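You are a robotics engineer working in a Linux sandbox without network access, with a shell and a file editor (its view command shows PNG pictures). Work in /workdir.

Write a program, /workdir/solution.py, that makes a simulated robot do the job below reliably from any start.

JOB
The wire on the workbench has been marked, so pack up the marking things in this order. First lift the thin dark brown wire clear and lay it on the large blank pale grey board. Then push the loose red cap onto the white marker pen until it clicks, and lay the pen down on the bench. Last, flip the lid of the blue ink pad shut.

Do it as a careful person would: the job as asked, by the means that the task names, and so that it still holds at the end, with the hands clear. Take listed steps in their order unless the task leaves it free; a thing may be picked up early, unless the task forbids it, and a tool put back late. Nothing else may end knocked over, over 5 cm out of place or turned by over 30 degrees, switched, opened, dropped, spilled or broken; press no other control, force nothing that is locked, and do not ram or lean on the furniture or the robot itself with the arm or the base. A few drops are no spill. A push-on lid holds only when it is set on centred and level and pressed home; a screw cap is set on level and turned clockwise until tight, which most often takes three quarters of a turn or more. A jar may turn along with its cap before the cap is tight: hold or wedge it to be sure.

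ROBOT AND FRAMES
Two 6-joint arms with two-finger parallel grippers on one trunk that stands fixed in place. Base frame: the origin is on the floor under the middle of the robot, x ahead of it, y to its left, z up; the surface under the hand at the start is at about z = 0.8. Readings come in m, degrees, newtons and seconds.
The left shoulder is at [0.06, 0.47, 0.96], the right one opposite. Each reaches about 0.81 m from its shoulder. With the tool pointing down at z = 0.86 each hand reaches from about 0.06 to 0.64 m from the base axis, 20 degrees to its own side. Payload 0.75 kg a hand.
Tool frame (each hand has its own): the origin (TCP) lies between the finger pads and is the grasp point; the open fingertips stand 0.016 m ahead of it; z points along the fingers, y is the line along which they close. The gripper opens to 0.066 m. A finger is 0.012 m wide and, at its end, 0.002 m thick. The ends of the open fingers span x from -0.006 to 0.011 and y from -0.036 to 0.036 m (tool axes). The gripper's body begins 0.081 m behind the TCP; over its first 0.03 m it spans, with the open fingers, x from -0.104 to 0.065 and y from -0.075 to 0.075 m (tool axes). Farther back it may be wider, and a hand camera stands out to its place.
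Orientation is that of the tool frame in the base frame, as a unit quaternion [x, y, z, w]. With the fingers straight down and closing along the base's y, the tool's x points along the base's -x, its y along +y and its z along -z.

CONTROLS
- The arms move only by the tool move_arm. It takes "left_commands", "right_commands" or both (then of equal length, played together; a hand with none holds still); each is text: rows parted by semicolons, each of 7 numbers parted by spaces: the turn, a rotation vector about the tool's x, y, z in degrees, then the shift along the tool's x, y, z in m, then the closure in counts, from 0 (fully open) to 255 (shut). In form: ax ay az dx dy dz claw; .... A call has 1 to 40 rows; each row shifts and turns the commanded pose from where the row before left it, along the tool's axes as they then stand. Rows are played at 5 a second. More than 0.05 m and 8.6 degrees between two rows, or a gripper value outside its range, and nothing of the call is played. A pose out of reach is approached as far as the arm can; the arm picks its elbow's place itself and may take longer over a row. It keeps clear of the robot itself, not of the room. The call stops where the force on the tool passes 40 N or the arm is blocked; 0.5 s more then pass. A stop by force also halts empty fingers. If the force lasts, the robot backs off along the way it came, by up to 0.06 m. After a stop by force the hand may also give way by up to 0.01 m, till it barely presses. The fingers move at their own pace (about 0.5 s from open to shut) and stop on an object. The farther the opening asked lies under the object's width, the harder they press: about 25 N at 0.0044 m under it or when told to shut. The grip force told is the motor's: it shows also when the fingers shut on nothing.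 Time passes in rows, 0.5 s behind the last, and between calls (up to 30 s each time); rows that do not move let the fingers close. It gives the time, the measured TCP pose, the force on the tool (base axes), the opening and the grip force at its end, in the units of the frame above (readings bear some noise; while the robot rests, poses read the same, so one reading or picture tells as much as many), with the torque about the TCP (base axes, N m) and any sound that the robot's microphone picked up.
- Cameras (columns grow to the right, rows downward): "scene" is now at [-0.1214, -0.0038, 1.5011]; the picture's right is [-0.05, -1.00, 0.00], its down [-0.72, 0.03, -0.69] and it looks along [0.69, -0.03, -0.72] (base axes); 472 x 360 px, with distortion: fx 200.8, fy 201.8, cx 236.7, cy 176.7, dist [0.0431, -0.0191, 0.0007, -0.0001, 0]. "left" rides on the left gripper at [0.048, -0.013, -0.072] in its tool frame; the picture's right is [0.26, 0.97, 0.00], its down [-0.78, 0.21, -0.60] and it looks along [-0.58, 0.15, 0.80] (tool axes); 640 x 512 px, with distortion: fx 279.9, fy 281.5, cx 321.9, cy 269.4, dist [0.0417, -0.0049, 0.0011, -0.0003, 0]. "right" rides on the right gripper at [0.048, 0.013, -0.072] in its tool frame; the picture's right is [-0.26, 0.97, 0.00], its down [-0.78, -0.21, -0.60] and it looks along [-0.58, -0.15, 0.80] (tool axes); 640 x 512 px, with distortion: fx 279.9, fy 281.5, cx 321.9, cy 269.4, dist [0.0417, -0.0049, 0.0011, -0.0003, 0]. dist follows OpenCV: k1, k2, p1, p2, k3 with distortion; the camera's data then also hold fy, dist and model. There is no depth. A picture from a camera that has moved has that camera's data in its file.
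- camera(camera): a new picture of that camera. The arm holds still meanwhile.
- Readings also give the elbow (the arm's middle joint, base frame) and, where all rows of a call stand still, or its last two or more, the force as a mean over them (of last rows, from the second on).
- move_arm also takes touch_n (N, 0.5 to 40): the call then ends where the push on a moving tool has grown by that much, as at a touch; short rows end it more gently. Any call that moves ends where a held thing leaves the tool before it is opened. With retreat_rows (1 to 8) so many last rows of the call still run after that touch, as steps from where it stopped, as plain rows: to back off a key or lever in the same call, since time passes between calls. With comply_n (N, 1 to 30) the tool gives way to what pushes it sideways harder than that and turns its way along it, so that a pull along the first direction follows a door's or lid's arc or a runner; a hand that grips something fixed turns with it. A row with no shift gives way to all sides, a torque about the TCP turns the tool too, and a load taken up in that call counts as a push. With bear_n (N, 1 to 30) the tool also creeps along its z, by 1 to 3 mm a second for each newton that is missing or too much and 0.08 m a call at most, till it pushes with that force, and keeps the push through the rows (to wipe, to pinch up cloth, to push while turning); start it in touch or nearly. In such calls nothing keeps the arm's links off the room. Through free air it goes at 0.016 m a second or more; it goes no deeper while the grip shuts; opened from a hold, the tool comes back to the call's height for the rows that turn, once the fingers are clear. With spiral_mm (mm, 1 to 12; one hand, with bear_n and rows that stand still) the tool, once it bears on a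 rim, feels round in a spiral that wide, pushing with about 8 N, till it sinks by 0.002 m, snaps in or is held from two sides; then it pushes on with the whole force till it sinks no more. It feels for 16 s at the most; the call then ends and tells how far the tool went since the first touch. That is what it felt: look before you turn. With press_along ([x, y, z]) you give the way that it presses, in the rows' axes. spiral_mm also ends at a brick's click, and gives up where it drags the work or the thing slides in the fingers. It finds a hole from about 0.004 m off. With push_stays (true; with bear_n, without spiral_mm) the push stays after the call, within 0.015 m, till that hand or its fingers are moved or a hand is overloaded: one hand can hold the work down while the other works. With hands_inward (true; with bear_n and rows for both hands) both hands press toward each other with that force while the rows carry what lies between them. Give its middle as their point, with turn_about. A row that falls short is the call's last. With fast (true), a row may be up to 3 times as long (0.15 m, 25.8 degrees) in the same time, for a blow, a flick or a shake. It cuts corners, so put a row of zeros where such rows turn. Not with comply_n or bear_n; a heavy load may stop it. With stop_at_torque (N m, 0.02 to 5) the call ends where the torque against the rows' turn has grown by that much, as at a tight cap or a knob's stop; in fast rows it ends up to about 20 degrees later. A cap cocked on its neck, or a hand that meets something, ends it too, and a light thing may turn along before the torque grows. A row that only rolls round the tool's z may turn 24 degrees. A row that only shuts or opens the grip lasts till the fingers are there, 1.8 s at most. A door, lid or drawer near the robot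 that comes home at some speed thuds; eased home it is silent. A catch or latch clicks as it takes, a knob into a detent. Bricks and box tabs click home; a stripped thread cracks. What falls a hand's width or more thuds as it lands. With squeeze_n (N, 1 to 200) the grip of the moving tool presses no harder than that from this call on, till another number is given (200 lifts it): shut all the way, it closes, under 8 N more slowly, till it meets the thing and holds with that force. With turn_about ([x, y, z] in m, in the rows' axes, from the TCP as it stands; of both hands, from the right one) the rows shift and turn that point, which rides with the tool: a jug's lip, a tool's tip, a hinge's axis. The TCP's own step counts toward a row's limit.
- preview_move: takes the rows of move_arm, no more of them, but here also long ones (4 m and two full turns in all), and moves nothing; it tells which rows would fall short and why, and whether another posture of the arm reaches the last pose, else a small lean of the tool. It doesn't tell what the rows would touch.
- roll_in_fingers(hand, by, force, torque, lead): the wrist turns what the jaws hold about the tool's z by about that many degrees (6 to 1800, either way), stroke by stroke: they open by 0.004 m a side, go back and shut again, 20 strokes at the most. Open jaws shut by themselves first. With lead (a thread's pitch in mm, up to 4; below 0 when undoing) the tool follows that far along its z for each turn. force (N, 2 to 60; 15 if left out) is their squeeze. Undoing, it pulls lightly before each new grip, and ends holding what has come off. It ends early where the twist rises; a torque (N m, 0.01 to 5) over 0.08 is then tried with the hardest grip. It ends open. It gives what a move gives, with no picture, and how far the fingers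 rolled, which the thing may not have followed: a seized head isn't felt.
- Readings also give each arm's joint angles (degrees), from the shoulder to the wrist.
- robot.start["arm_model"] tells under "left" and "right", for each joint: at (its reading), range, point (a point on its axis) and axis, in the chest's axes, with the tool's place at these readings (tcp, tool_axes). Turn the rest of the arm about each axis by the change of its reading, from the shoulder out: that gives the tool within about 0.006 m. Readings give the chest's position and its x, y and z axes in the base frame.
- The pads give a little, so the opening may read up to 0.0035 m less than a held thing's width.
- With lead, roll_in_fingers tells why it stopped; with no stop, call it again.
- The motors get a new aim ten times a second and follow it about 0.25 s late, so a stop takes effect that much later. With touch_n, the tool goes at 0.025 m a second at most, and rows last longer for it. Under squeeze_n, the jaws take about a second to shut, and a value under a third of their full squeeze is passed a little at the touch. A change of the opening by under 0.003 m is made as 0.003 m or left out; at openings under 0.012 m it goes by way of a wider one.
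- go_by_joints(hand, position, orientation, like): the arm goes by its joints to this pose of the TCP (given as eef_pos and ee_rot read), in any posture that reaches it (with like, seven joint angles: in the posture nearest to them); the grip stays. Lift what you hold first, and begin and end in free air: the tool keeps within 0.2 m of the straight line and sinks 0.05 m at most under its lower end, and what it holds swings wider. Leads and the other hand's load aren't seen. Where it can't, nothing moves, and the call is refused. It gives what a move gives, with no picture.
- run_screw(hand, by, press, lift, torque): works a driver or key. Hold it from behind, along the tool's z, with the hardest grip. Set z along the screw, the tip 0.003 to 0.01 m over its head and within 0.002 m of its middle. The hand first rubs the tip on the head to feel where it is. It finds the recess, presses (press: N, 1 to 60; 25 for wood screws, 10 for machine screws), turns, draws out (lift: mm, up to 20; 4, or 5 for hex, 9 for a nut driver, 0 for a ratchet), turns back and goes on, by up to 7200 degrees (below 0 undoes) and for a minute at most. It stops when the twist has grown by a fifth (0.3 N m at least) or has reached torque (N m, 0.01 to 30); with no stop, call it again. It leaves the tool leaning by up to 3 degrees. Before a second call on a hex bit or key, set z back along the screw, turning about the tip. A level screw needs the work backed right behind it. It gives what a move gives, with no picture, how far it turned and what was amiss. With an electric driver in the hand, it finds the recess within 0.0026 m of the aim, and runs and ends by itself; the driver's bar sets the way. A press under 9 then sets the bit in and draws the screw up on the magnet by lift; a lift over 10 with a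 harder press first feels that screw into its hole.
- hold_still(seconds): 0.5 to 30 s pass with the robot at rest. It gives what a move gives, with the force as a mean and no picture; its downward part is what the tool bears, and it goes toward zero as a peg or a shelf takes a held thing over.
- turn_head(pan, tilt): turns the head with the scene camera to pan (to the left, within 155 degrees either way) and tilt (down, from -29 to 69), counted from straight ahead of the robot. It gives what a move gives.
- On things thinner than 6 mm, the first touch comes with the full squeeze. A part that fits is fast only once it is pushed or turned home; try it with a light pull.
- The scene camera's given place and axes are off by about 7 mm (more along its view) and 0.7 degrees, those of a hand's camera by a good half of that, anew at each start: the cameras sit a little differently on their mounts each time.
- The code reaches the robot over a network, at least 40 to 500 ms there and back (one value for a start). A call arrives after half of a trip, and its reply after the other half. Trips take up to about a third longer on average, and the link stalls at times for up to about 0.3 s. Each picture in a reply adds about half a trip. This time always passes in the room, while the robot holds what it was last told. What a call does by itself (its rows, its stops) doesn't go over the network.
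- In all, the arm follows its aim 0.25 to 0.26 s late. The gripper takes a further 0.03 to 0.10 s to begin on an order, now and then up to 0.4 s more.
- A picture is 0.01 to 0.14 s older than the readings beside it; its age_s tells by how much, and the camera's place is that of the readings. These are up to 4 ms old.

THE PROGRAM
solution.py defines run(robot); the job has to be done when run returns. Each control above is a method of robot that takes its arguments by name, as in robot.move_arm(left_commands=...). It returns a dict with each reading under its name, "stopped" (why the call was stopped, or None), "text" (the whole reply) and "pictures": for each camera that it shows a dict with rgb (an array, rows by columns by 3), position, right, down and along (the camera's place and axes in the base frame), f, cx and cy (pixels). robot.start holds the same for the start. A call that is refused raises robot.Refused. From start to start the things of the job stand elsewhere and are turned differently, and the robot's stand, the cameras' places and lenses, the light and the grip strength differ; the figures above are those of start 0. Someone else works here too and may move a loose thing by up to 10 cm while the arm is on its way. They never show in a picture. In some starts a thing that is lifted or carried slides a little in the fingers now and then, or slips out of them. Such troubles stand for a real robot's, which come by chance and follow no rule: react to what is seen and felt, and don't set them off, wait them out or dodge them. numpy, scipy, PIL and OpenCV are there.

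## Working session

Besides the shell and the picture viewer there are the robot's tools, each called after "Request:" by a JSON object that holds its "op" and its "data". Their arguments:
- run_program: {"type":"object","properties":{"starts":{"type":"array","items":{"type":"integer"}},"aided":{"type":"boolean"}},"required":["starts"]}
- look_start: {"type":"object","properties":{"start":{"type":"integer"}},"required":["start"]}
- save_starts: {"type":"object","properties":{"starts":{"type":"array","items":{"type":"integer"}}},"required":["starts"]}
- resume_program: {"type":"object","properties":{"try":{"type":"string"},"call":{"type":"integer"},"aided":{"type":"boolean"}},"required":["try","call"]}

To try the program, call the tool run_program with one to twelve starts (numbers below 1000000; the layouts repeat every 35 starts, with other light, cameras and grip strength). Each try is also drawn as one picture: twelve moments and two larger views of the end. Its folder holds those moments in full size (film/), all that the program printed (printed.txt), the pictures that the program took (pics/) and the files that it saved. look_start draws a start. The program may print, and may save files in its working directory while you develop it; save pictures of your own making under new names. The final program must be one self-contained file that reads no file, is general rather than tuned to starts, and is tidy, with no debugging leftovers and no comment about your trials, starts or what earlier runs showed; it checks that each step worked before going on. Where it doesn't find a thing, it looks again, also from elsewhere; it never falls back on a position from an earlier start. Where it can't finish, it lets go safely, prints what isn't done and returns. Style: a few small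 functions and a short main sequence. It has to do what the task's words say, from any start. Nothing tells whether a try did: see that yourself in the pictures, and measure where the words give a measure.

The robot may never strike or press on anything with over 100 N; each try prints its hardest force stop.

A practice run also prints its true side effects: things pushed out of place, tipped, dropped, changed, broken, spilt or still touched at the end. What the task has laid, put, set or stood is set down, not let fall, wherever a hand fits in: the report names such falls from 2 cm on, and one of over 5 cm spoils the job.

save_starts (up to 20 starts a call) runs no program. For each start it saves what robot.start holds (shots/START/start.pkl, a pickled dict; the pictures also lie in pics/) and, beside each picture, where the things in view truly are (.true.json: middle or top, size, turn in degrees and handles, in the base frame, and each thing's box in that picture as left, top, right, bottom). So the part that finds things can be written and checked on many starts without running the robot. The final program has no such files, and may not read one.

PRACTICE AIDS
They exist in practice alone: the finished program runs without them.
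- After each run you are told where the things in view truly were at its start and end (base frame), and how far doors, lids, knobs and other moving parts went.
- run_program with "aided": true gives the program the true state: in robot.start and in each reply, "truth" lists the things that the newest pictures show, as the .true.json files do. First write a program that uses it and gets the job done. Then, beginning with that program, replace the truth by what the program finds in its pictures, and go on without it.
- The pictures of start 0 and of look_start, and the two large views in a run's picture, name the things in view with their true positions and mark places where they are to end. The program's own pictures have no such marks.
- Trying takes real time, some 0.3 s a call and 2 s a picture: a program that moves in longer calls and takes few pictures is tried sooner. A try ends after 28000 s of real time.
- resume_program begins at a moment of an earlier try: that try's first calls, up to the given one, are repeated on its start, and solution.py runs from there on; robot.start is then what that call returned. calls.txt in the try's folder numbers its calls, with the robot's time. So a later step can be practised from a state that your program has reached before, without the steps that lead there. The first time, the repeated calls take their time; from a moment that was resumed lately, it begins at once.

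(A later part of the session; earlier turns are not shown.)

```bash
cd /workdir; python3 dev/summ.py 025 | cut -c1-200 | grep -v printed; for s in 124 128; do echo == $s; awk '/INJECT/{f=1} f' runs/025_start$s/log.txt | grep -E '\* (pen|find_pen|feel|meeting|laid)|STOP|>>|REFUSED|take/grip|INJECT' | sed 's/attempt.//; s/  */ /g' | cut -c1-170 | head -36; done
```

```text
025_start123 homes w2 c7 p2 l2 margin ['0.0677'] sights 4 slide 3 push ['8/-24.6000', '12/-25.9000'] layp 1 strokes 1
      #196 t254.9 touch_down/press/new R [ 0.5816 -0.358 0.8346] F  >> heard: thud
       ['* FAULT bring_together/go 1 left'] injected 1 set_ups 1
025_start124 homes w2 c2 p10 l0 margin ['0.0547'] sights 4 slide 4 push ['8/-26.5000'] layp 0 strokes 0
      #107 t129.9 put_down/travel/new R [ 0.3782 -0.0598 0.9509] F  >> heard: pop, thud, thud, thud, thud
       REFUSED go_by_joints attempt/lay_pen/take_pen/home_in/travel/new it found no way there; nothing moved
      #114 t145.3 travel/go/new R [0.3979 0.1238 0.9653] F[-12. -1  >> right hand out of reach, approached as far as the arm can: row 27 (row 27: the arm is stretched; short by 0.02 m and 3.0 degrees)
      #115 t146.2 travel/go/new R [0.3971 0.1262 0.9637] F[-7. -9.  >> right hand out of reach, approached as far as the arm can: row 1 (row 1: the arm is stretched; short by 0.024 m and 3.0 degrees)
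      #117 t148.0 home_in/go/new R [0.3961 0.1272 0.9624] F[-4. -6  >> right hand out of reach, approached as far as the arm can: row 1 (row 1: the arm is stretched; short by 0.021 m and 2.0 degrees)
      #118 t148.8 home_in/go/new R [0.3961 0.1292 0.9605] F[-4. -4  >> right hand out of reach, approached as far as the arm can: row 1 (row 1: the arm is stretched; short by 0.022 m and 2.0 degrees)
      #121 t151.7 pick_up/go/new R [0.3939 0.1303 0.96 ] F[-2. -3.  >> right hand out of reach, approached as far as the arm can: row 1 (row 1: the arm is stretched; short by 0.009 m and 1.0 degrees)
      #122 t152.5 pick_up/go/new R [0.3931 0.1309 0.9582] F[-2. -4  >> right hand out of reach, approached as far as the arm can: row 1 (row 1: the arm is stretched; short by 0.011 m and 1.0 degrees)
      #123 t153.9 touch_down/press/new R [0.3939 0.1316 0.9194] F[  >> right hand out of reach, approached as far as the arm can: row 4 (row 4: joint 2, 3 at its end (1 is at the shoulder); short by 0
      #135 t173.5 home_in/grip/new R [0.3913 0.1399 0.8197] F[1. 3. 0.] o0.0495 g0 STOP stopped in row 1 (right hand): the force on the tool passed its limit at 40 N (the readings are from after t
      #135 t173.5 home_in/grip/new R [0.3913 0.1399 0.8197] F[1. 3  >> stops so far: 1, the hardest at 40 N
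       >> stops so far: 1, the hardest at 40 N  >> stopped in row 1 (right hand): the force on the tool passed its limit at 40 N (the readings are from after the stop); the commanded pose is now the m
      #136 t175.6 rise/go/new R [0.4014 0.0745 0.9451] F[18. 22. -  >> stops so far: 1, the hardest at 40 N
      #137 t177.7 park/travel/new R [ 0.2832 -0.4994 1.0158] F[13.  >> stops so far: 1, the hardest at 40 N
       REFUSED go_by_joints attempt/lay_pen/take_pen/home_in/travel/new it found no way there; nothing moved
      #139 t185.0 travel/go/new R [0.3963 0.1251 0.9624] F[ -9. -1  >> right hand out of reach, approached as far as the arm can: row 27 (row 27: the arm is stretched; short by 0.017 m and 2.0 degrees
       >> right hand out of reach, approached as far as the arm ca  >> stops so far: 1, the hardest at 40 N
      #140 t185.8 travel/go/new R [0.3963 0.1255 0.9611] F[ -9. -1  >> right hand out of reach, approached as far as the arm can: row 1 (row 1: the arm is stretched; short by 0.023 m and 4.0 degrees)
       >> right hand out of reach, approached as far as the arm ca  >> stops so far: 1, the hardest at 40 N
      #142 t187.6 home_in/go/new R [0.3958 0.126 0.9608] F[-4. -5.  >> right hand out of reach, approached as far as the arm can: row 1 (row 1: the arm is stretched; short by 0.024 m and 2.0 degrees)
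       >> right hand out of reach, approached as far as the arm ca  >> stops so far: 1, the hardest at 40 N
      #143 t188.4 home_in/go/new R [0.3948 0.1276 0.9583] F[-5. -6  >> right hand out of reach, approached as far as the arm can: row 1 (row 1: the arm is stretched; short by 0.024 m and 2.0 degrees)
       >> right hand out of reach, approached as far as the arm ca  >> stops so far: 1, the hardest at 40 N
      #145 t190.4 pick_up/grip/new R [0.3946 0.1278 0.9578] F[-4.   >> stops so far: 1, the hardest at 40 N
      #146 t191.2 pick_up/go/new R [0.3937 0.1289 0.9578] F[-4. -5  >> right hand out of reach, approached as far as the arm can: row 1 (row 1: the arm is stretched; short by 0.012 m and 1.0 degrees)
       >> right hand out of reach, approached as far as the arm ca  >> stops so far: 1, the hardest at 40 N
      #147 t192.0 pick_up/go/new R [0.3929 0.1299 0.9557] F[-3. -3  >> right hand out of reach, approached as far as the arm can: row 1 (row 1: the arm is stretched; short by 0.009 m and 1.0 degrees)
       >> right hand out of reach, approached as far as the arm ca  >> stops so far: 1, the hardest at 40 N
      #148 t193.8 touch_down/press/new R [0.3924 0.1289 0.9106] F[  >> stops so far: 1, the hardest at 40 N
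      #149 t195.6 touch_down/press/new R [0.3925 0.1298 0.8969] F[  >> stops so far: 1, the hardest at 40 N
      #150 t197.4 touch_down/press/new R [0.3921 0.1294 0.8798] F[  >> stops so far: 1, the hardest at 40 N
      #151 t199.2 touch_down/press/new R [0.3929 0.131 0.8738] F[1  >> stops so far: 1, the hardest at 40 N
      #152 t201.0 touch_down/press/new R [0.3942 0.1323 0.8685] F[  >> stops so far: 1, the hardest at 40 N
      #153 t202.8 touch_down/press/new R [0.3947 0.1336 0.8568] F[  >> stops so far: 1, the hardest at 40 N
      #154 t204.7 touch_down/press/new R [0.3944 0.1336 0.8386] F[  >> stops so far: 1, the hardest at 40 N
      #155 t206.5 touch_down/press/new R [0.3943 0.1337 0.8221] F[  >> stops so far: 1, the hardest at 40 N
      #156 t208.3 touch_down/press/new R [0.3947 0.1346 0.8177] F[  >> stops so far: 1, the hardest at 40 N
      #157 t210.1 touch_down/press/new R [0.3948 0.1347 0.8177] F[  >> stops so far: 1, the hardest at 40 N
      #158 t210.9 touch_down/go/new R [0.3948 0.1347 0.8177] F[-11  >> stops so far: 1, the hardest at 40 N
      #159 t211.9 take/grip/new R [0.394 0.1349 0.8147] F[8. 9. 6.  >> stops so far: 1, the hardest at 40 N
      #160 t213.9 home_in/grip/new R [0.3929 0.1368 0.8199] F[8. 9  >> stops so far: 1, the hardest at 40 N
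      #161 t215.9 rise/go/new R [0.4018 0.0714 0.9282] F[20. 22. -  >> stops so far: 1, the hardest at 40 N
      #162 t218.1 park/travel/new R [ 0.2832 -0.4994 1.0163] F[13.  >> stops so far: 1, the hardest at 40 N
       REFUSED go_by_joints attempt/lay_pen/take_pen/home_in/travel/new it found no way there; nothing moved
      #164 t225.3 travel/go/new R [0.3946 0.1266 0.9606] F[-5. -8.  >> right hand out of reach, approached as far as the arm can: row 27 (row 27: the arm is stretched; short by 0.016 m and 2.0 degrees
       >> right hand out of reach, approached as far as the arm ca  >> stops so far: 1, the hardest at 40 N
      #165 t226.1 travel/go/new R [0.3948 0.1269 0.9604] F[-4. -5.  >> right hand out of reach, approached as far as the arm can: row 1 (row 1: the arm is stretched; short by 0.025 m and 3.0 degrees)
       >> right hand out of reach, approached as far as the arm ca  >> stops so far: 1, the hardest at 40 N
      #167 t228.1 home_in/go/new R [0.3941 0.1281 0.9596] F[-3. -4  >> right hand out of reach, approached as far as the arm can: row 1 (row 1: the arm is stretched; short by 0.023 m and 2.0 degrees)
       >> right hand out of reach, approached as far as the arm ca  >> stops so far: 1, the hardest at 40 N
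      #168 t228.9 home_in/go/new R [0.3939 0.1284 0.9588] F[-3. -3  >> right hand out of reach, approached as far as the arm can: row 1 (row 1: the arm is stretched; short by 0.023 m and 2.0 degrees)
       >> right hand out of reach, approached as far as the arm ca  >> stops so far: 1, the hardest at 40 N
      #170 t230.9 pick_up/grip/new R [0.3938 0.1286 0.9588] F[-2.   >> stops so far: 1, the hardest at 40 N
      #171 t231.7 pick_up/go/new R [0.3932 0.129 0.9587] F[-2. -2.  >> right hand out of reach, approached as far as the arm can: row 1 (row 1: the arm is stretched; short by 0.011 m and 1.0 degrees)
       >> right hand out of reach, approached as far as the arm ca  >> stops so far: 1, the hardest at 40 N
      #172 t232.5 pick_up/go/new R [0.3923 0.1294 0.9577] F[-2. -3  >> right hand out of reach, approached as far as the arm can: row 1 (row 1: the arm is stretched; short by 0.012 m and 1.0 degrees)
       >> right hand out of reach, approached as far as the arm ca  >> stops so far: 1, the hardest at 40 N
      #173 t234.5 touch_down/press/new R [0.3912 0.1293 0.9114] F[  >> stops so far: 1, the hardest at 40 N
      #174 t236.3 touch_down/press/new R [0.392 0.1304 0.8992] F[2  >> stops so far: 1, the hardest at 40 N
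      #175 t238.1 touch_down/press/new R [0.3922 0.1305 0.8853] F[  >> stops so far: 1, the hardest at 40 N
      #176 t239.9 touch_down/press/new R [0.3922 0.1309 0.8741] F[  >> stops so far: 1, the hardest at 40 N
      #177 t241.7 touch_down/press/new R [0.3937 0.1326 0.8698] F[  >> stops so far: 1, the hardest at 40 N
      #178 t243.6 touch_down/press/new R [0.3943 0.134 0.8583] F[3  >> stops so far: 1, the hardest at 40 N
      #179 t245.4 touch_down/press/new R [0.3936 0.1331 0.8382] F[  >> stops so far: 1, the hardest at 40 N
      #180 t247.2 touch_down/press/new R [0.3935 0.1332 0.8201] F[  >> stops so far: 1, the hardest at 40 N
      #181 t249.1 touch_down/press/new R [0.3945 0.1343 0.8178] F[  >> stops so far: 1, the hardest at 40 N
      #182 t250.9 touch_down/press/new R [0.3946 0.1343 0.8178] F[  >> stops so far: 1, the hardest at 40 N
      #183 t251.9 touch_down/go/new R [0.3946 0.1343 0.8178] F[8.   >> stops so far: 1, the hardest at 40 N
      #184 t252.9 take/grip/new R [0.3943 0.1333 0.815 ] F[11. 10.  >> stops so far: 1, the hardest at 40 N
      #185 t255.0 home_in/grip/new R [0.3934 0.1355 0.8199] F[10.   >> stops so far: 1, the hardest at 40 N
      #186 t257.0 rise/go/new R [0.4021 0.0732 0.9259] F[16. 20. -  >> stops so far: 1, the hardest at 40 N
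      #187 t259.1 park/travel/new R [ 0.283 -0.4989 1.0164] F[12.   >> stops so far: 1, the hardest at 40 N
       REFUSED go_by_joints attempt/lay_pen/take_pen/home_in/travel/new it found no way there; nothing moved
      #189 t266.4 travel/go/new R [0.3946 0.1262 0.9668] F[ -8. -1  >> right hand out of reach, approached as far as the arm can: row 27 (row 27: the arm is stretched; short by 0.021 m and 3.0 degrees
       >> right hand out of reach, approached as far as the arm ca  >> stops so far: 1, the hardest at 40 N
      #190 t267.2 travel/go/new R [0.3946 0.1264 0.9627] F[-11. -1  >> right hand out of reach, approached as far as the arm can: row 1 (row 1: the arm is stretched; short by 0.024 m and 3.0 degrees)
       >> right hand out of reach, approached as far as the arm ca  >> stops so far: 1, the hardest at 40 N
      #192 t269.0 home_in/go/new R [0.3937 0.1278 0.9615] F[-7. -9  >> right hand out of reach, approached as far as the arm can: row 1 (row 1: the arm is stretched; short by 0.021 m and 2.0 degrees)
       >> right hand out of reach, approached as far as the arm ca  >> stops so far: 1, the hardest at 40 N
      #193 t269.8 home_in/go/new R [0.3933 0.1284 0.9607] F[-5. -6  >> right hand out of reach, approached as far as the arm can: row 1 (row 1: the arm is stretched; short by 0.021 m and 2.0 degrees)
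       >> right hand out of reach, approached as far as the arm ca  >> stops so far: 1, the hardest at 40 N
      #195 t271.8 pick_up/grip/new R [0.3931 0.129 0.9603] F[-3. -  >> stops so far: 1, the hardest at 40 N
      #196 t272.6 pick_up/go/new R [0.3926 0.1293 0.9604] F[-1. -3  >> right hand out of reach, approached as far as the arm can: row 1 (row 1: the arm is stretched; short by 0.01 m and 1.0 degrees)
       >> right hand out of reach, approached as far as the arm ca  >> stops so far: 1, the hardest at 40 N
      #197 t273.4 pick_up/go/new R [0.3919 0.1301 0.959 ] F[-3. -4  >> right hand out of reach, approached as far as the arm can: row 1 (row 1: the arm is stretched; short by 0.011 m and 1.0 degrees)
       >> right hand out of reach, approached as far as the arm ca  >> stops so far: 1, the hardest at 40 N
      #198 t274.8 touch_down/press/new R [0.3921 0.13 0.9202] F[17  >> right hand out of reach, approached as far as the arm can: row 4 (row 4: joint 2, 3 at its end (1 is at the shoulder); short by 0
       >> right hand out of reach, approached as far as the arm ca  >> stops so far: 1, the hardest at 40 N
      #199 t276.6 touch_down/press/new R [0.3918 0.1296 0.9032] F[  >> stops so far: 1, the hardest at 40 N
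      #200 t278.4 touch_down/press/new R [0.3918 0.1307 0.8908] F[  >> stops so far: 1, the hardest at 40 N
      #201 t280.2 touch_down/press/new R [0.392 0.1313 0.8806] F[1  >> stops so far: 1, the hardest at 40 N
      #202 t282.0 touch_down/press/new R [0.3928 0.1322 0.8715] F[  >> stops so far: 1, the hardest at 40 N
      #203 t283.8 touch_down/press/new R [0.3941 0.1341 0.8668] F[  >> stops so far: 1, the hardest at 40 N
      #204 t285.6 touch_down/press/new R [0.3944 0.1344 0.8502] F[  >> stops so far: 1, the hardest at 40 N
      #205 t287.4 touch_down/press/new R [0.3941 0.134 0.8311] F[0  >> stops so far: 1, the hardest at 40 N
      #206 t289.2 touch_down/press/new R [0.3946 0.1346 0.8178] F[  >> stops so far: 1, the hardest at 40 N
      #207 t291.0 touch_down/press/new R [0.3951 0.1347 0.8176] F[  >> stops so far: 1, the hardest at 40 N
      #208 t291.8 touch_down/go/new R [0.3951 0.1347 0.8176] F[ 3.  >> stops so far: 1, the hardest at 40 N
      #209 t292.8 take/grip/new R [0.3936 0.1347 0.8149] F[-12. -1  >> stops so far: 1, the hardest at 40 N
      #210 t294.8 rise/go/new R [0.4026 0.0705 0.9314] F[19. 22. -  >> stops so far: 1, the hardest at 40 N
      #211 t297.0 park/travel/new R [ 0.2832 -0.4994 1.0161] F[12.  >> stops so far: 1, the hardest at 40 N
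       ['* FAULT lay_pen/put_down 2 right'] injected 1 set_ups 0
025_start125 homes w2 c2 p4 l2 margin ['0.0431'] sights 8 slide 7 push ['8/-26.5000', '12/-31.7000'] layp 1 strokes 1
      #203 t237.5 touch_down/press/new R [ 0.4628 -0.1984 0.8331]   >> heard: thud
       ['* FAULT feel 1 right'] injected 1 set_ups 0
025_start126 homes w4 c2 p2 l2 margin ['0.0485'] sights 4 slide 4 push ['8/-25.9000'] layp 1 strokes 1
      #162 t256.6 touch_down/press/new R [ 0.534 -0.2521 0.8325] F  >> heard: thud
       ['* FAULT move_wire/go 2 left'] injected 1 set_ups 0
025_start127 homes w4 c2 p2 l2 margin ['0.0306'] sights 4 slide 4 push ['8/-22.8000'] layp 1 strokes 1
      #173 t251.9 touch_down/press/new R [ 0.6222 -0.3236 0.8334]   >> heard: thud
       ['* FAULT move_wire/go 1 left'] injected 1 set_ups 0
025_start128 homes w2 c2 p9 l0 margin ['0.0603'] sights 1 slide 0 push [] layp 0 strokes 0
      #116 t147.2 pick_up/go/new R [0.5814 0.0376 0.8475] F[-28. -  >> right hand out of reach, approached as far as the arm can: row 2 (row 2: joint 2 at its end (1 is at the shoulder); short by 0.00
      #117 t148.0 pick_up/go/new R [0.5811 0.0383 0.8467] F[4. 2.   >> right hand out of reach, approached as far as the arm can: row 1 (row 1: joint 2 at its end (1 is at the shoulder); short by 0.00
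      #118 t149.6 touch_down/press/new R [0.5795 0.0386 0.8316] F[  >> right hand out of reach, approached as far as the arm can: row 5 (row 5: joint 2 at its end (1 is at the shoulder); short by 0.0 
      #119 t151.0 touch_down/press/new R [0.5777 0.0374 0.82 ] F[1  >> right hand out of reach, approached as far as the arm can: row 4 (row 4: joint 2 at its end (1 is at the shoulder); short by 0.0 
      #120 t152.1 touch_down/press/new R [0.5765 0.0368 0.8125] F[  >> right hand out of reach, approached as far as the arm can: row 3 (row 3: joint 2 at its end (1 is at the shoulder); short by 0.0 
      #121 t153.3 touch_down/press/new R [0.5766 0.0368 0.8114] F[  >> right hand out of reach, approached as far as the arm can: row 3 (row 3: joint 2 at its end (1 is at the shoulder); short by 0.0 
      #122 t154.5 touch_down/press/new R [0.5765 0.0369 0.811 ] F[  >> right hand out of reach, approached as far as the arm can: row 3 (row 3: joint 2 at its end (1 is at the shoulder); short by 0.0 
      #145 t184.7 rise/go/new R [0.5692 0.0278 0.852 ] F[-28. -20. 2.] o0.0170 g32 STOP stopped in row 3 (right hand): the force on the tool passed its limit at 40 N (the readings are from after t
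      #145 t184.7 rise/go/new R [0.5692 0.0278 0.852 ] F[-28. -20.  >> stops so far: 1, the hardest at 40 N
       >> stops so far: 1, the hardest at 40 N  >> stopped in row 3 (right hand): the force on the tool passed its limit at 40 N (the readings are from after the stop); the commanded pose is now the m
      #146 t186.5 put_down/travel/new R [ 0.3613 -0.1223 0.9404] F  >> stops so far: 1, the hardest at 40 N
      #147 t188.7 put_down/go/new R [ 0.3607 -0.1235 0.8695] F[3.   >> stops so far: 1, the hardest at 40 N
      #148 t189.7 put_down/go/new R [ 0.3597 -0.1246 0.856 ] F[-6.  >> stops so far: 1, the hardest at 40 N
      #149 t191.4 touch_down/press/new R [ 0.3596 -0.1248 0.8552]   >> stops so far: 1, the hardest at 40 N
      #150 t193.2 touch_down/press/new R [ 0.3596 -0.1247 0.8548]   >> stops so far: 1, the hardest at 40 N
      #151 t194.0 touch_down/go/new R [ 0.3596 -0.1247 0.8548] F[-  >> stops so far: 1, the hardest at 40 N
      #152 t195.3 let_go/grip/new R [ 0.3594 -0.1249 0.8521] F[-4.  >> stops so far: 1, the hardest at 40 N
      #153 t196.3 put_down/grip/new R [ 0.358 -0.1264 0.8503] F[-6  >> stops so far: 1, the hardest at 40 N
      #154 t198.4 put_down/go/new R [ 0.3567 -0.128 0.9197] F[ -1.  >> stops so far: 1, the hardest at 40 N
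      #155 t199.4 put_down/grip/new R [ 0.3567 -0.1279 0.9212] F[   >> stops so far: 1, the hardest at 40 N
      #156 t200.4 rise/go/new R [ 0.3572 -0.1275 0.9583] F[ -1. 0.  >> stops so far: 1, the hardest at 40 N
      #157 t202.2 park/travel/new R [ 0.2832 -0.4994 1.0157] F[14.  >> stops so far: 1, the hardest at 40 N
       ['* FAULT line_up 3 right'] injected 1 set_ups 0
025_start141 homes w2 c7 p2 l2 margin ['0.0432'] sights 5 slide 3 push ['8/-25.9000', '12/-28.9000'] layp 1 strokes 1
      #83 t115.2 cap_pen/line_up/new L [0.3499 0.0842 1.0473] F[ 3  >> heard: thud
      #207 t286.1 touch_down/press/new R [ 0.5532 -0.2723 0.833 ]   >> heard: thud
       ['* FAULT line_up 3 left'] injected 1 set_ups 1
025_start152 homes w2 c2 p4 l2 margin ['0.0515'] sights 7 slide 7 push ['8/-26.0000'] layp 1 strokes 1
      #186 t290.1 touch_down/press/new R [ 0.5292 -0.2404 0.831 ]   >> heard: thud
       ['* FAULT lay_pen 1 right'] injected 1 set_ups 0
== 124
* INJECT
 >> heard: pop, thud, thud, thud, thud
 * pen [p[0.3629 0.4397 0.8091] z[-0.588 0.809 0. ]] {}
 REFUSED go_by_joints lay_pen/take_pen/home_in/travel/new it found no way there; nothing moved
 >> right hand out of reach, approached as far as the arm can: row 27 (row 27: the arm is stretched; short by 0.02 m and 3.0 degrees)
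 >> right hand out of reach, approached as far as the arm can: row 1 (row 1: the arm is stretched; short by 0.024 m and 3.0 degrees)
 * pen [p[0.3509 0.4117 0.8091] z[-0.588 0.809 0. ]] {}
 >> right hand out of reach, approached as far as the arm can: row 1 (row 1: the arm is stretched; short by 0.021 m and 2.0 degrees)
 >> right hand out of reach, approached as far as the arm can: row 1 (row 1: the arm is stretched; short by 0.022 m and 2.0 degrees)
 * pen [p[0.3469 0.4157 0.8091] z[-0.588 0.809 0. ]] {}
 >> right hand out of reach, approached as far as the arm can: row 1 (row 1: the arm is stretched; short by 0.009 m and 1.0 degrees)
 >> right hand out of reach, approached as far as the arm can: row 1 (row 1: the arm is stretched; short by 0.011 m and 1.0 degrees)
 >> right hand out of reach, approached as far as the arm can: row 4 (row 4: joint 2, 3 at its end (1 is at the shoulder); short by 0.0 m and 0.0 degrees)
#134 t172.1 take/grip/new R [0.3967 0.1364 0.8145] F[-2. -2. 4.] o0.0000 g23 
#135 t173.5 home_in/grip/new R [0.3913 0.1399 0.8197] F[1. 3. 0.] o0.0495 g0 STOP stopped in row 1 (right hand): the force on the tool passed its limit at 40 N (the readi
 >> stops so far: 1, the hardest at 40 N
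 >> stopped in row 1 (right hand): the force on the tool passed its limit at 40 N (the readings are from after the stop); the commanded pose is now the measured one
 >> stops so far: 1, the hardest at 40 N
 >> stops so far: 1, the hardest at 40 N
 * pen [p[0.3629 0.4397 0.8091] z[-0.588 0.809 0. ]] {}
 REFUSED go_by_joints lay_pen/take_pen/home_in/travel/new it found no way there; nothing moved
 >> right hand out of reach, approached as far as the arm can: row 27 (row 27: the arm is stretched; short by 0.017 m and 2.0 degrees)
 >> stops so far: 1, the hardest at 40 N
 >> right hand out of reach, approached as far as the arm can: row 1 (row 1: the arm is stretched; short by 0.023 m and 4.0 degrees)
 >> stops so far: 1, the hardest at 40 N
 * pen [p[0.3489 0.4137 0.8091] z[-0.588 0.809 0. ]] {}
 >> right hand out of reach, approached as far as the arm can: row 1 (row 1: the arm is stretched; short by 0.024 m and 2.0 degrees)
 >> stops so far: 1, the hardest at 40 N
 >> right hand out of reach, approached as far as the arm can: row 1 (row 1: the arm is stretched; short by 0.024 m and 2.0 degrees)
 >> stops so far: 1, the hardest at 40 N
 * pen [p[0.3509 0.4117 0.8091] z[-0.588 0.809 0. ]] {}
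 >> stops so far: 1, the hardest at 40 N
 >> right hand out of reach, approached as far as the arm can: row 1 (row 1: the arm is stretched; short by 0.012 m and 1.0 degrees)
 >> stops so far: 1, the hardest at 40 N
 >> right hand out of reach, approached as far as the arm can: row 1 (row 1: the arm is stretched; short by 0.009 m and 1.0 degrees)
 >> stops so far: 1, the hardest at 40 N
== 128
* INJECT
 * pen [p[ 0.54 -0.566 0.8091] z[-1. -0. 0.]] {}
 * pen [p[ 0.269 -0.5109 0.8091] z[-0.914 -0.407 0. ]] {}
 * pen [p[ 0.542 -0.566 0.8091] z[-1. -0. 0.]] {}
 * pen [p[ 0.265 -0.5129 0.8091] z[-0.914 -0.407 0. ]] {}
 * pen [p[0.6247 0.0599 0.8091] z[-0.105 0.995 0. ]] {}
 * find_pen 0.8610 0.6630
 * pen [p[0.5855 0.0311 0.7936] z[-0.013 1. -0.021]] {}
 * find_pen 0.9374 0.5375
 * pen [p[0.5897 0.0791 0.7907] z[ 0.008 0.997 -0.074]] {}
 * find_pen 0.8714 0.7462
 * pen [p[0.5895 0.0592 0.7969] z[-0.002 0.999 -0.044]] {}
 >> right hand out of reach, approached as far as the arm can: row 2 (row 2: joint 2 at its end (1 is at the shoulder); short by 0.005 m and 0.0 degrees)
 >> right hand out of reach, approached as far as the arm can: row 1 (row 1: joint 2 at its end (1 is at the shoulder); short by 0.006 m and 0.0 degrees)
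 >> right hand out of reach, approached as far as the arm can: row 5 (row 5: joint 2 at its end (1 is at the shoulder); short by 0.0 m and 0.0 degrees)
 >> right hand out of reach, approached as far as the arm can: row 4 (row 4: joint 2 at its end (1 is at the shoulder); short by 0.0 m and 0.0 degrees)
 >> right hand out of reach, approached as far as the arm can: row 3 (row 3: joint 2 at its end (1 is at the shoulder); short by 0.0 m and 0.0 degrees)
 >> right hand out of reach, approached as far as the arm can: row 3 (row 3: joint 2 at its end (1 is at the shoulder); short by 0.0 m and 0.0 degrees)
 >> right hand out of reach, approached as far as the arm can: row 3 (row 3: joint 2 at its end (1 is at the shoulder); short by 0.0 m and 0.0 degrees)
#124 t156.2 take/grip/new R [0.5793 0.0346 0.8111] F[ 3. -1. 4.] o0.0170 g32 
 * feel left 0.9296 [p[0.0025 0.0005 0.0028] z[-0.287 -0.007 -0.958]] [p[0.0028 0.0006 0.0022] z[-0.278 0.003 -0.96 ]]
 * feel right 0.4846 [p[0.003 0. 0.007] z[-0.576 0.269 0.772]] [p[ 0.0043 -0. 0.0037] z[-0.089 -0.069 0.994]]
#145 t184.7 rise/go/new R [0.5692 0.0278 0.852 ] F[-28. -20. 2.] o0.0170 g32 STOP stopped in row 3 (right hand): the force on the tool passed its limit at 40 N (the readi
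 >> stops so far: 1, the hardest at 40 N
 >> stopped in row 3 (right hand): the force on the tool passed its limit at 40 N (the readings are from after the stop); the commanded pose is now the measured one
 >> stops so far: 1, the hardest at 40 N
 >> stops so far: 1, the hardest at 40 N
 >> stops so far: 1, the hardest at 40 N
 >> stops so far: 1, the hardest at 40 N
 >> stops so far: 1, the hardest at 40 N
 >> stops so far: 1, the hardest at 40 N
 >> stops so far: 1, the hardest at 40 N
 >> stops so far: 1, the hardest at 40 N
 >> stops so far: 1, the hardest at 40 N
 >> stops so far: 1, the hardest at 40 N
 >> stops so far: 1, the hardest at 40 N
```

View /workdir/runs/025_start124/film.png

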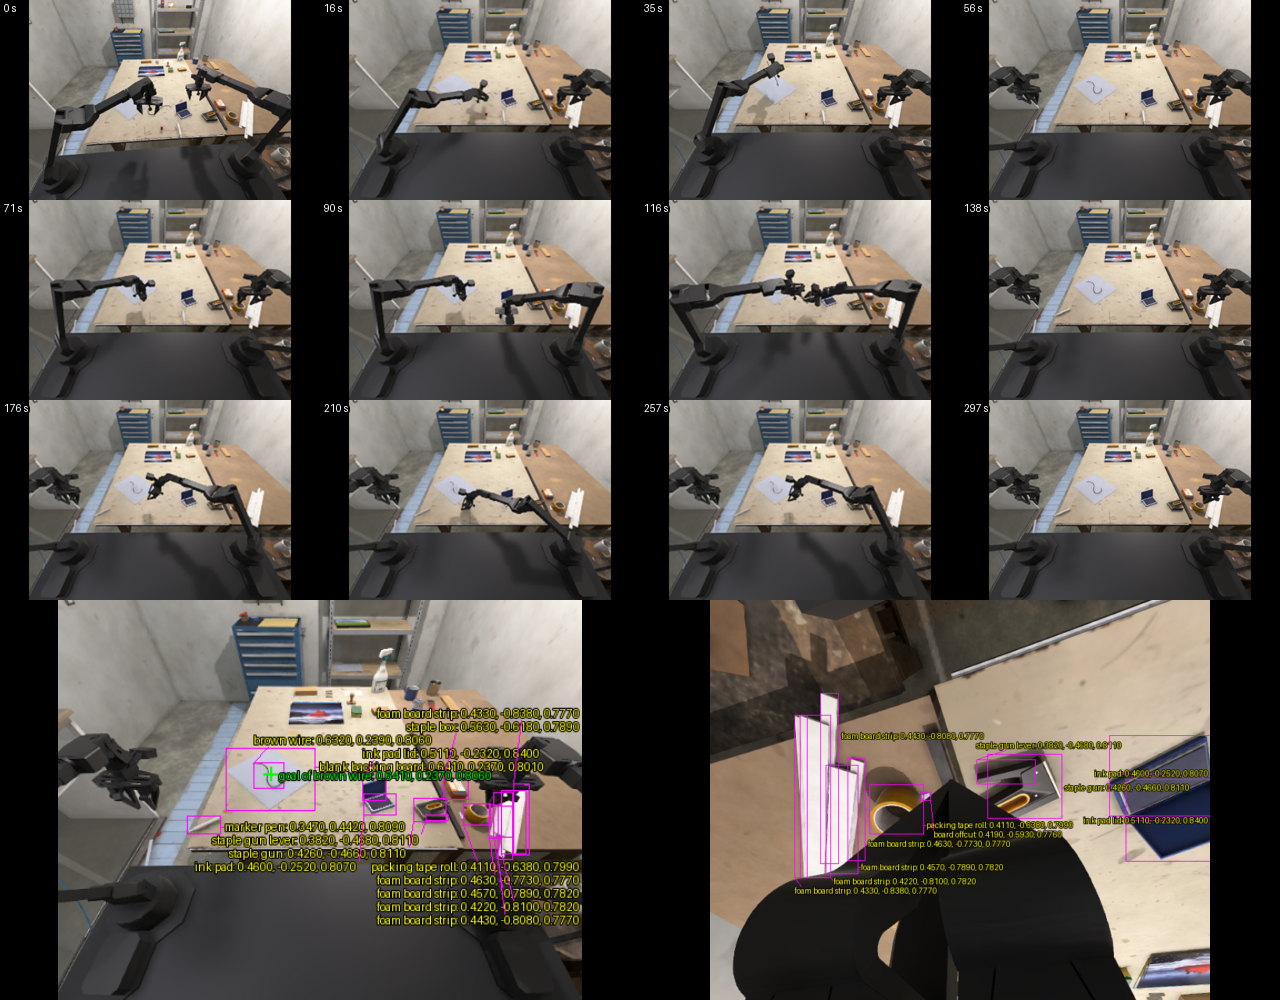

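```bash
cd /workdir; cat > dev/summ.py <<'E'
import sys,re,glob
for r in sorted(sum([glob.glob('/workdir/runs/'+a+'*') for a in sys.argv[1:]],[]),key=lambda r:(r.split('_')[0],int(r.split('start')[1].split('_')[0]))):
    L=open(r+'/log.txt').read().splitlines(); n=lambda k: sum(k in l for l in L)
    val=lambda k,i=2: [l.split()[i] for l in L if k in l]
    print(r.split('/')[-1],'homes w%d c%d p%d l%d'%tuple(n('* home_in '+k) for k in ('wire','cap','pen','ink')),'margin',*val('* laid 0')+val('* laid -'),
      'sights',n('* sight'),'slide',n('* slide_on'),'push',*[l.split()[2]+'/'+l.split()[3][:5] for l in L if '* push' in l],'layp',n('* laid pen'),'lid',*val('* lid height',3),
      *(['setups',n('* set_up')] if n('* set_up') else []),*[l for l in L if '* FAULT' in l])
    k=0
    for i,l in enumerate(L):
        if 'STOP' in l or 'REFUSED' in l or ('>>' in l and 'snap' not in l and 'stops so far' not in l and not ('thud' in l and 'press' in L[i-1])):
            k+=1
            if k<4: print('     ',(re.sub(r'\s+',' ',L[i-1])[:50]+' ' if '>>' in l else '')+re.sub(r'\s+',' ',l)[:130])
    P=[l for l in open(r+'/printed.txt').read().splitlines() if l.strip() and 'FAULT' not in l]
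    if P: print('      printed:',str(P[-3:])[:200])
E
grep '\* find_pad' runs/016_start60/log.txt | cut -c1-90 | uniq | head -12; grep -E '\* (wire |track|home_in wire)' runs/016_start63/log.txt | cut -c1-120 | head -14
```

```text
    * find_pad 0.7551 [p[ 0.4535 -0.1595  0.8   ] z[0. 0. 1.]] -70.0000 110 {} {}
    * find_pad 0.7656 [p[ 0.453  -0.1603  0.8   ] z[0. 0. 1.]] -70.0000 110 {} {}
    * find_pad 0.7609 [p[ 0.4524 -0.1603  0.8   ] z[0. 0. 1.]] -70.0000 110 {} {}
    * find_pad 0.7464 [p[ 0.4532 -0.1605  0.8   ] z[0. 0. 1.]] -70.0000 110 {} {}
    * find_pad 0.7605 [p[ 0.4524 -0.1605  0.8   ] z[0. 0. 1.]] -70.0000 110 {} {}
    * find_pad 0.7522 [p[ 0.4522 -0.1599  0.8   ] z[0. 0. 1.]] -70.0000 110 {} {}
    * find_pad 0.6647 [p[ 0.4808 -0.1681  0.8   ] z[0. 0. 1.]] 16.0000 110 {} {}
    * find_pad 0.7646 [p[ 0.4526 -0.1599  0.8   ] z[0. 0. 1.]] -70.0000 110 {} {}
    * find_pad 0.7529 [p[ 0.4528 -0.1606  0.8   ] z[0. 0. 1.]] -70.0000 110 {} {}
    * find_pad 0.7628 [p[ 0.4697 -0.1507  0.8   ] z[0. 0. 1.]] -90.0000 70 {} {}
    * find_pad 0.9529 [p[ 0.4251 -0.1413  0.8   ] z[0. 0. 1.]] -76.0000 110 {} {}
    * find_pad 0.9384 [p[ 0.4232 -0.1418  0.8   ] z[0. 0. 1.]] -76.0000 110 {} {}
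    * wire None {}
    * wire [0.2567 0.4238 0.803 ] {}
    * track 0.0471 [-0.006  0.034  0.   ]
    * wire None {}
    * home_in wire 0.1200 [p[0.2658 0.426  0.8176] z[ 0.013  0.173 -0.985]] None
    * wire [ 0.5352 -0.0182  0.803 ] {}
    * track 0.5595 [-0.016 -0.006  0.   ]
    * wire [ 0.5192 -0.0242  0.803 ] {}
    * home_in wire 0.1200 [p[ 0.522  -0.0301  0.8188] z[ 0.444 -0.364 -0.819]] [p[ 0.5014 -0.0309  0.8187] z[ 0.339 -0.3
    * track 0.5103 [0.    0.002 0.   ]
    * wire [ 0.5192 -0.0222  0.803 ] {}
    * home_in wire 0.0400 [p[ 0.5014 -0.0309  0.8187] z[ 0.339 -0.368 -0.866]] [p[ 0.5029 -0.031   0.8187] z[ 0.345 -0.3
    * wire None {}
    * wire [0.673  0.2836 0.803 ] {}
```

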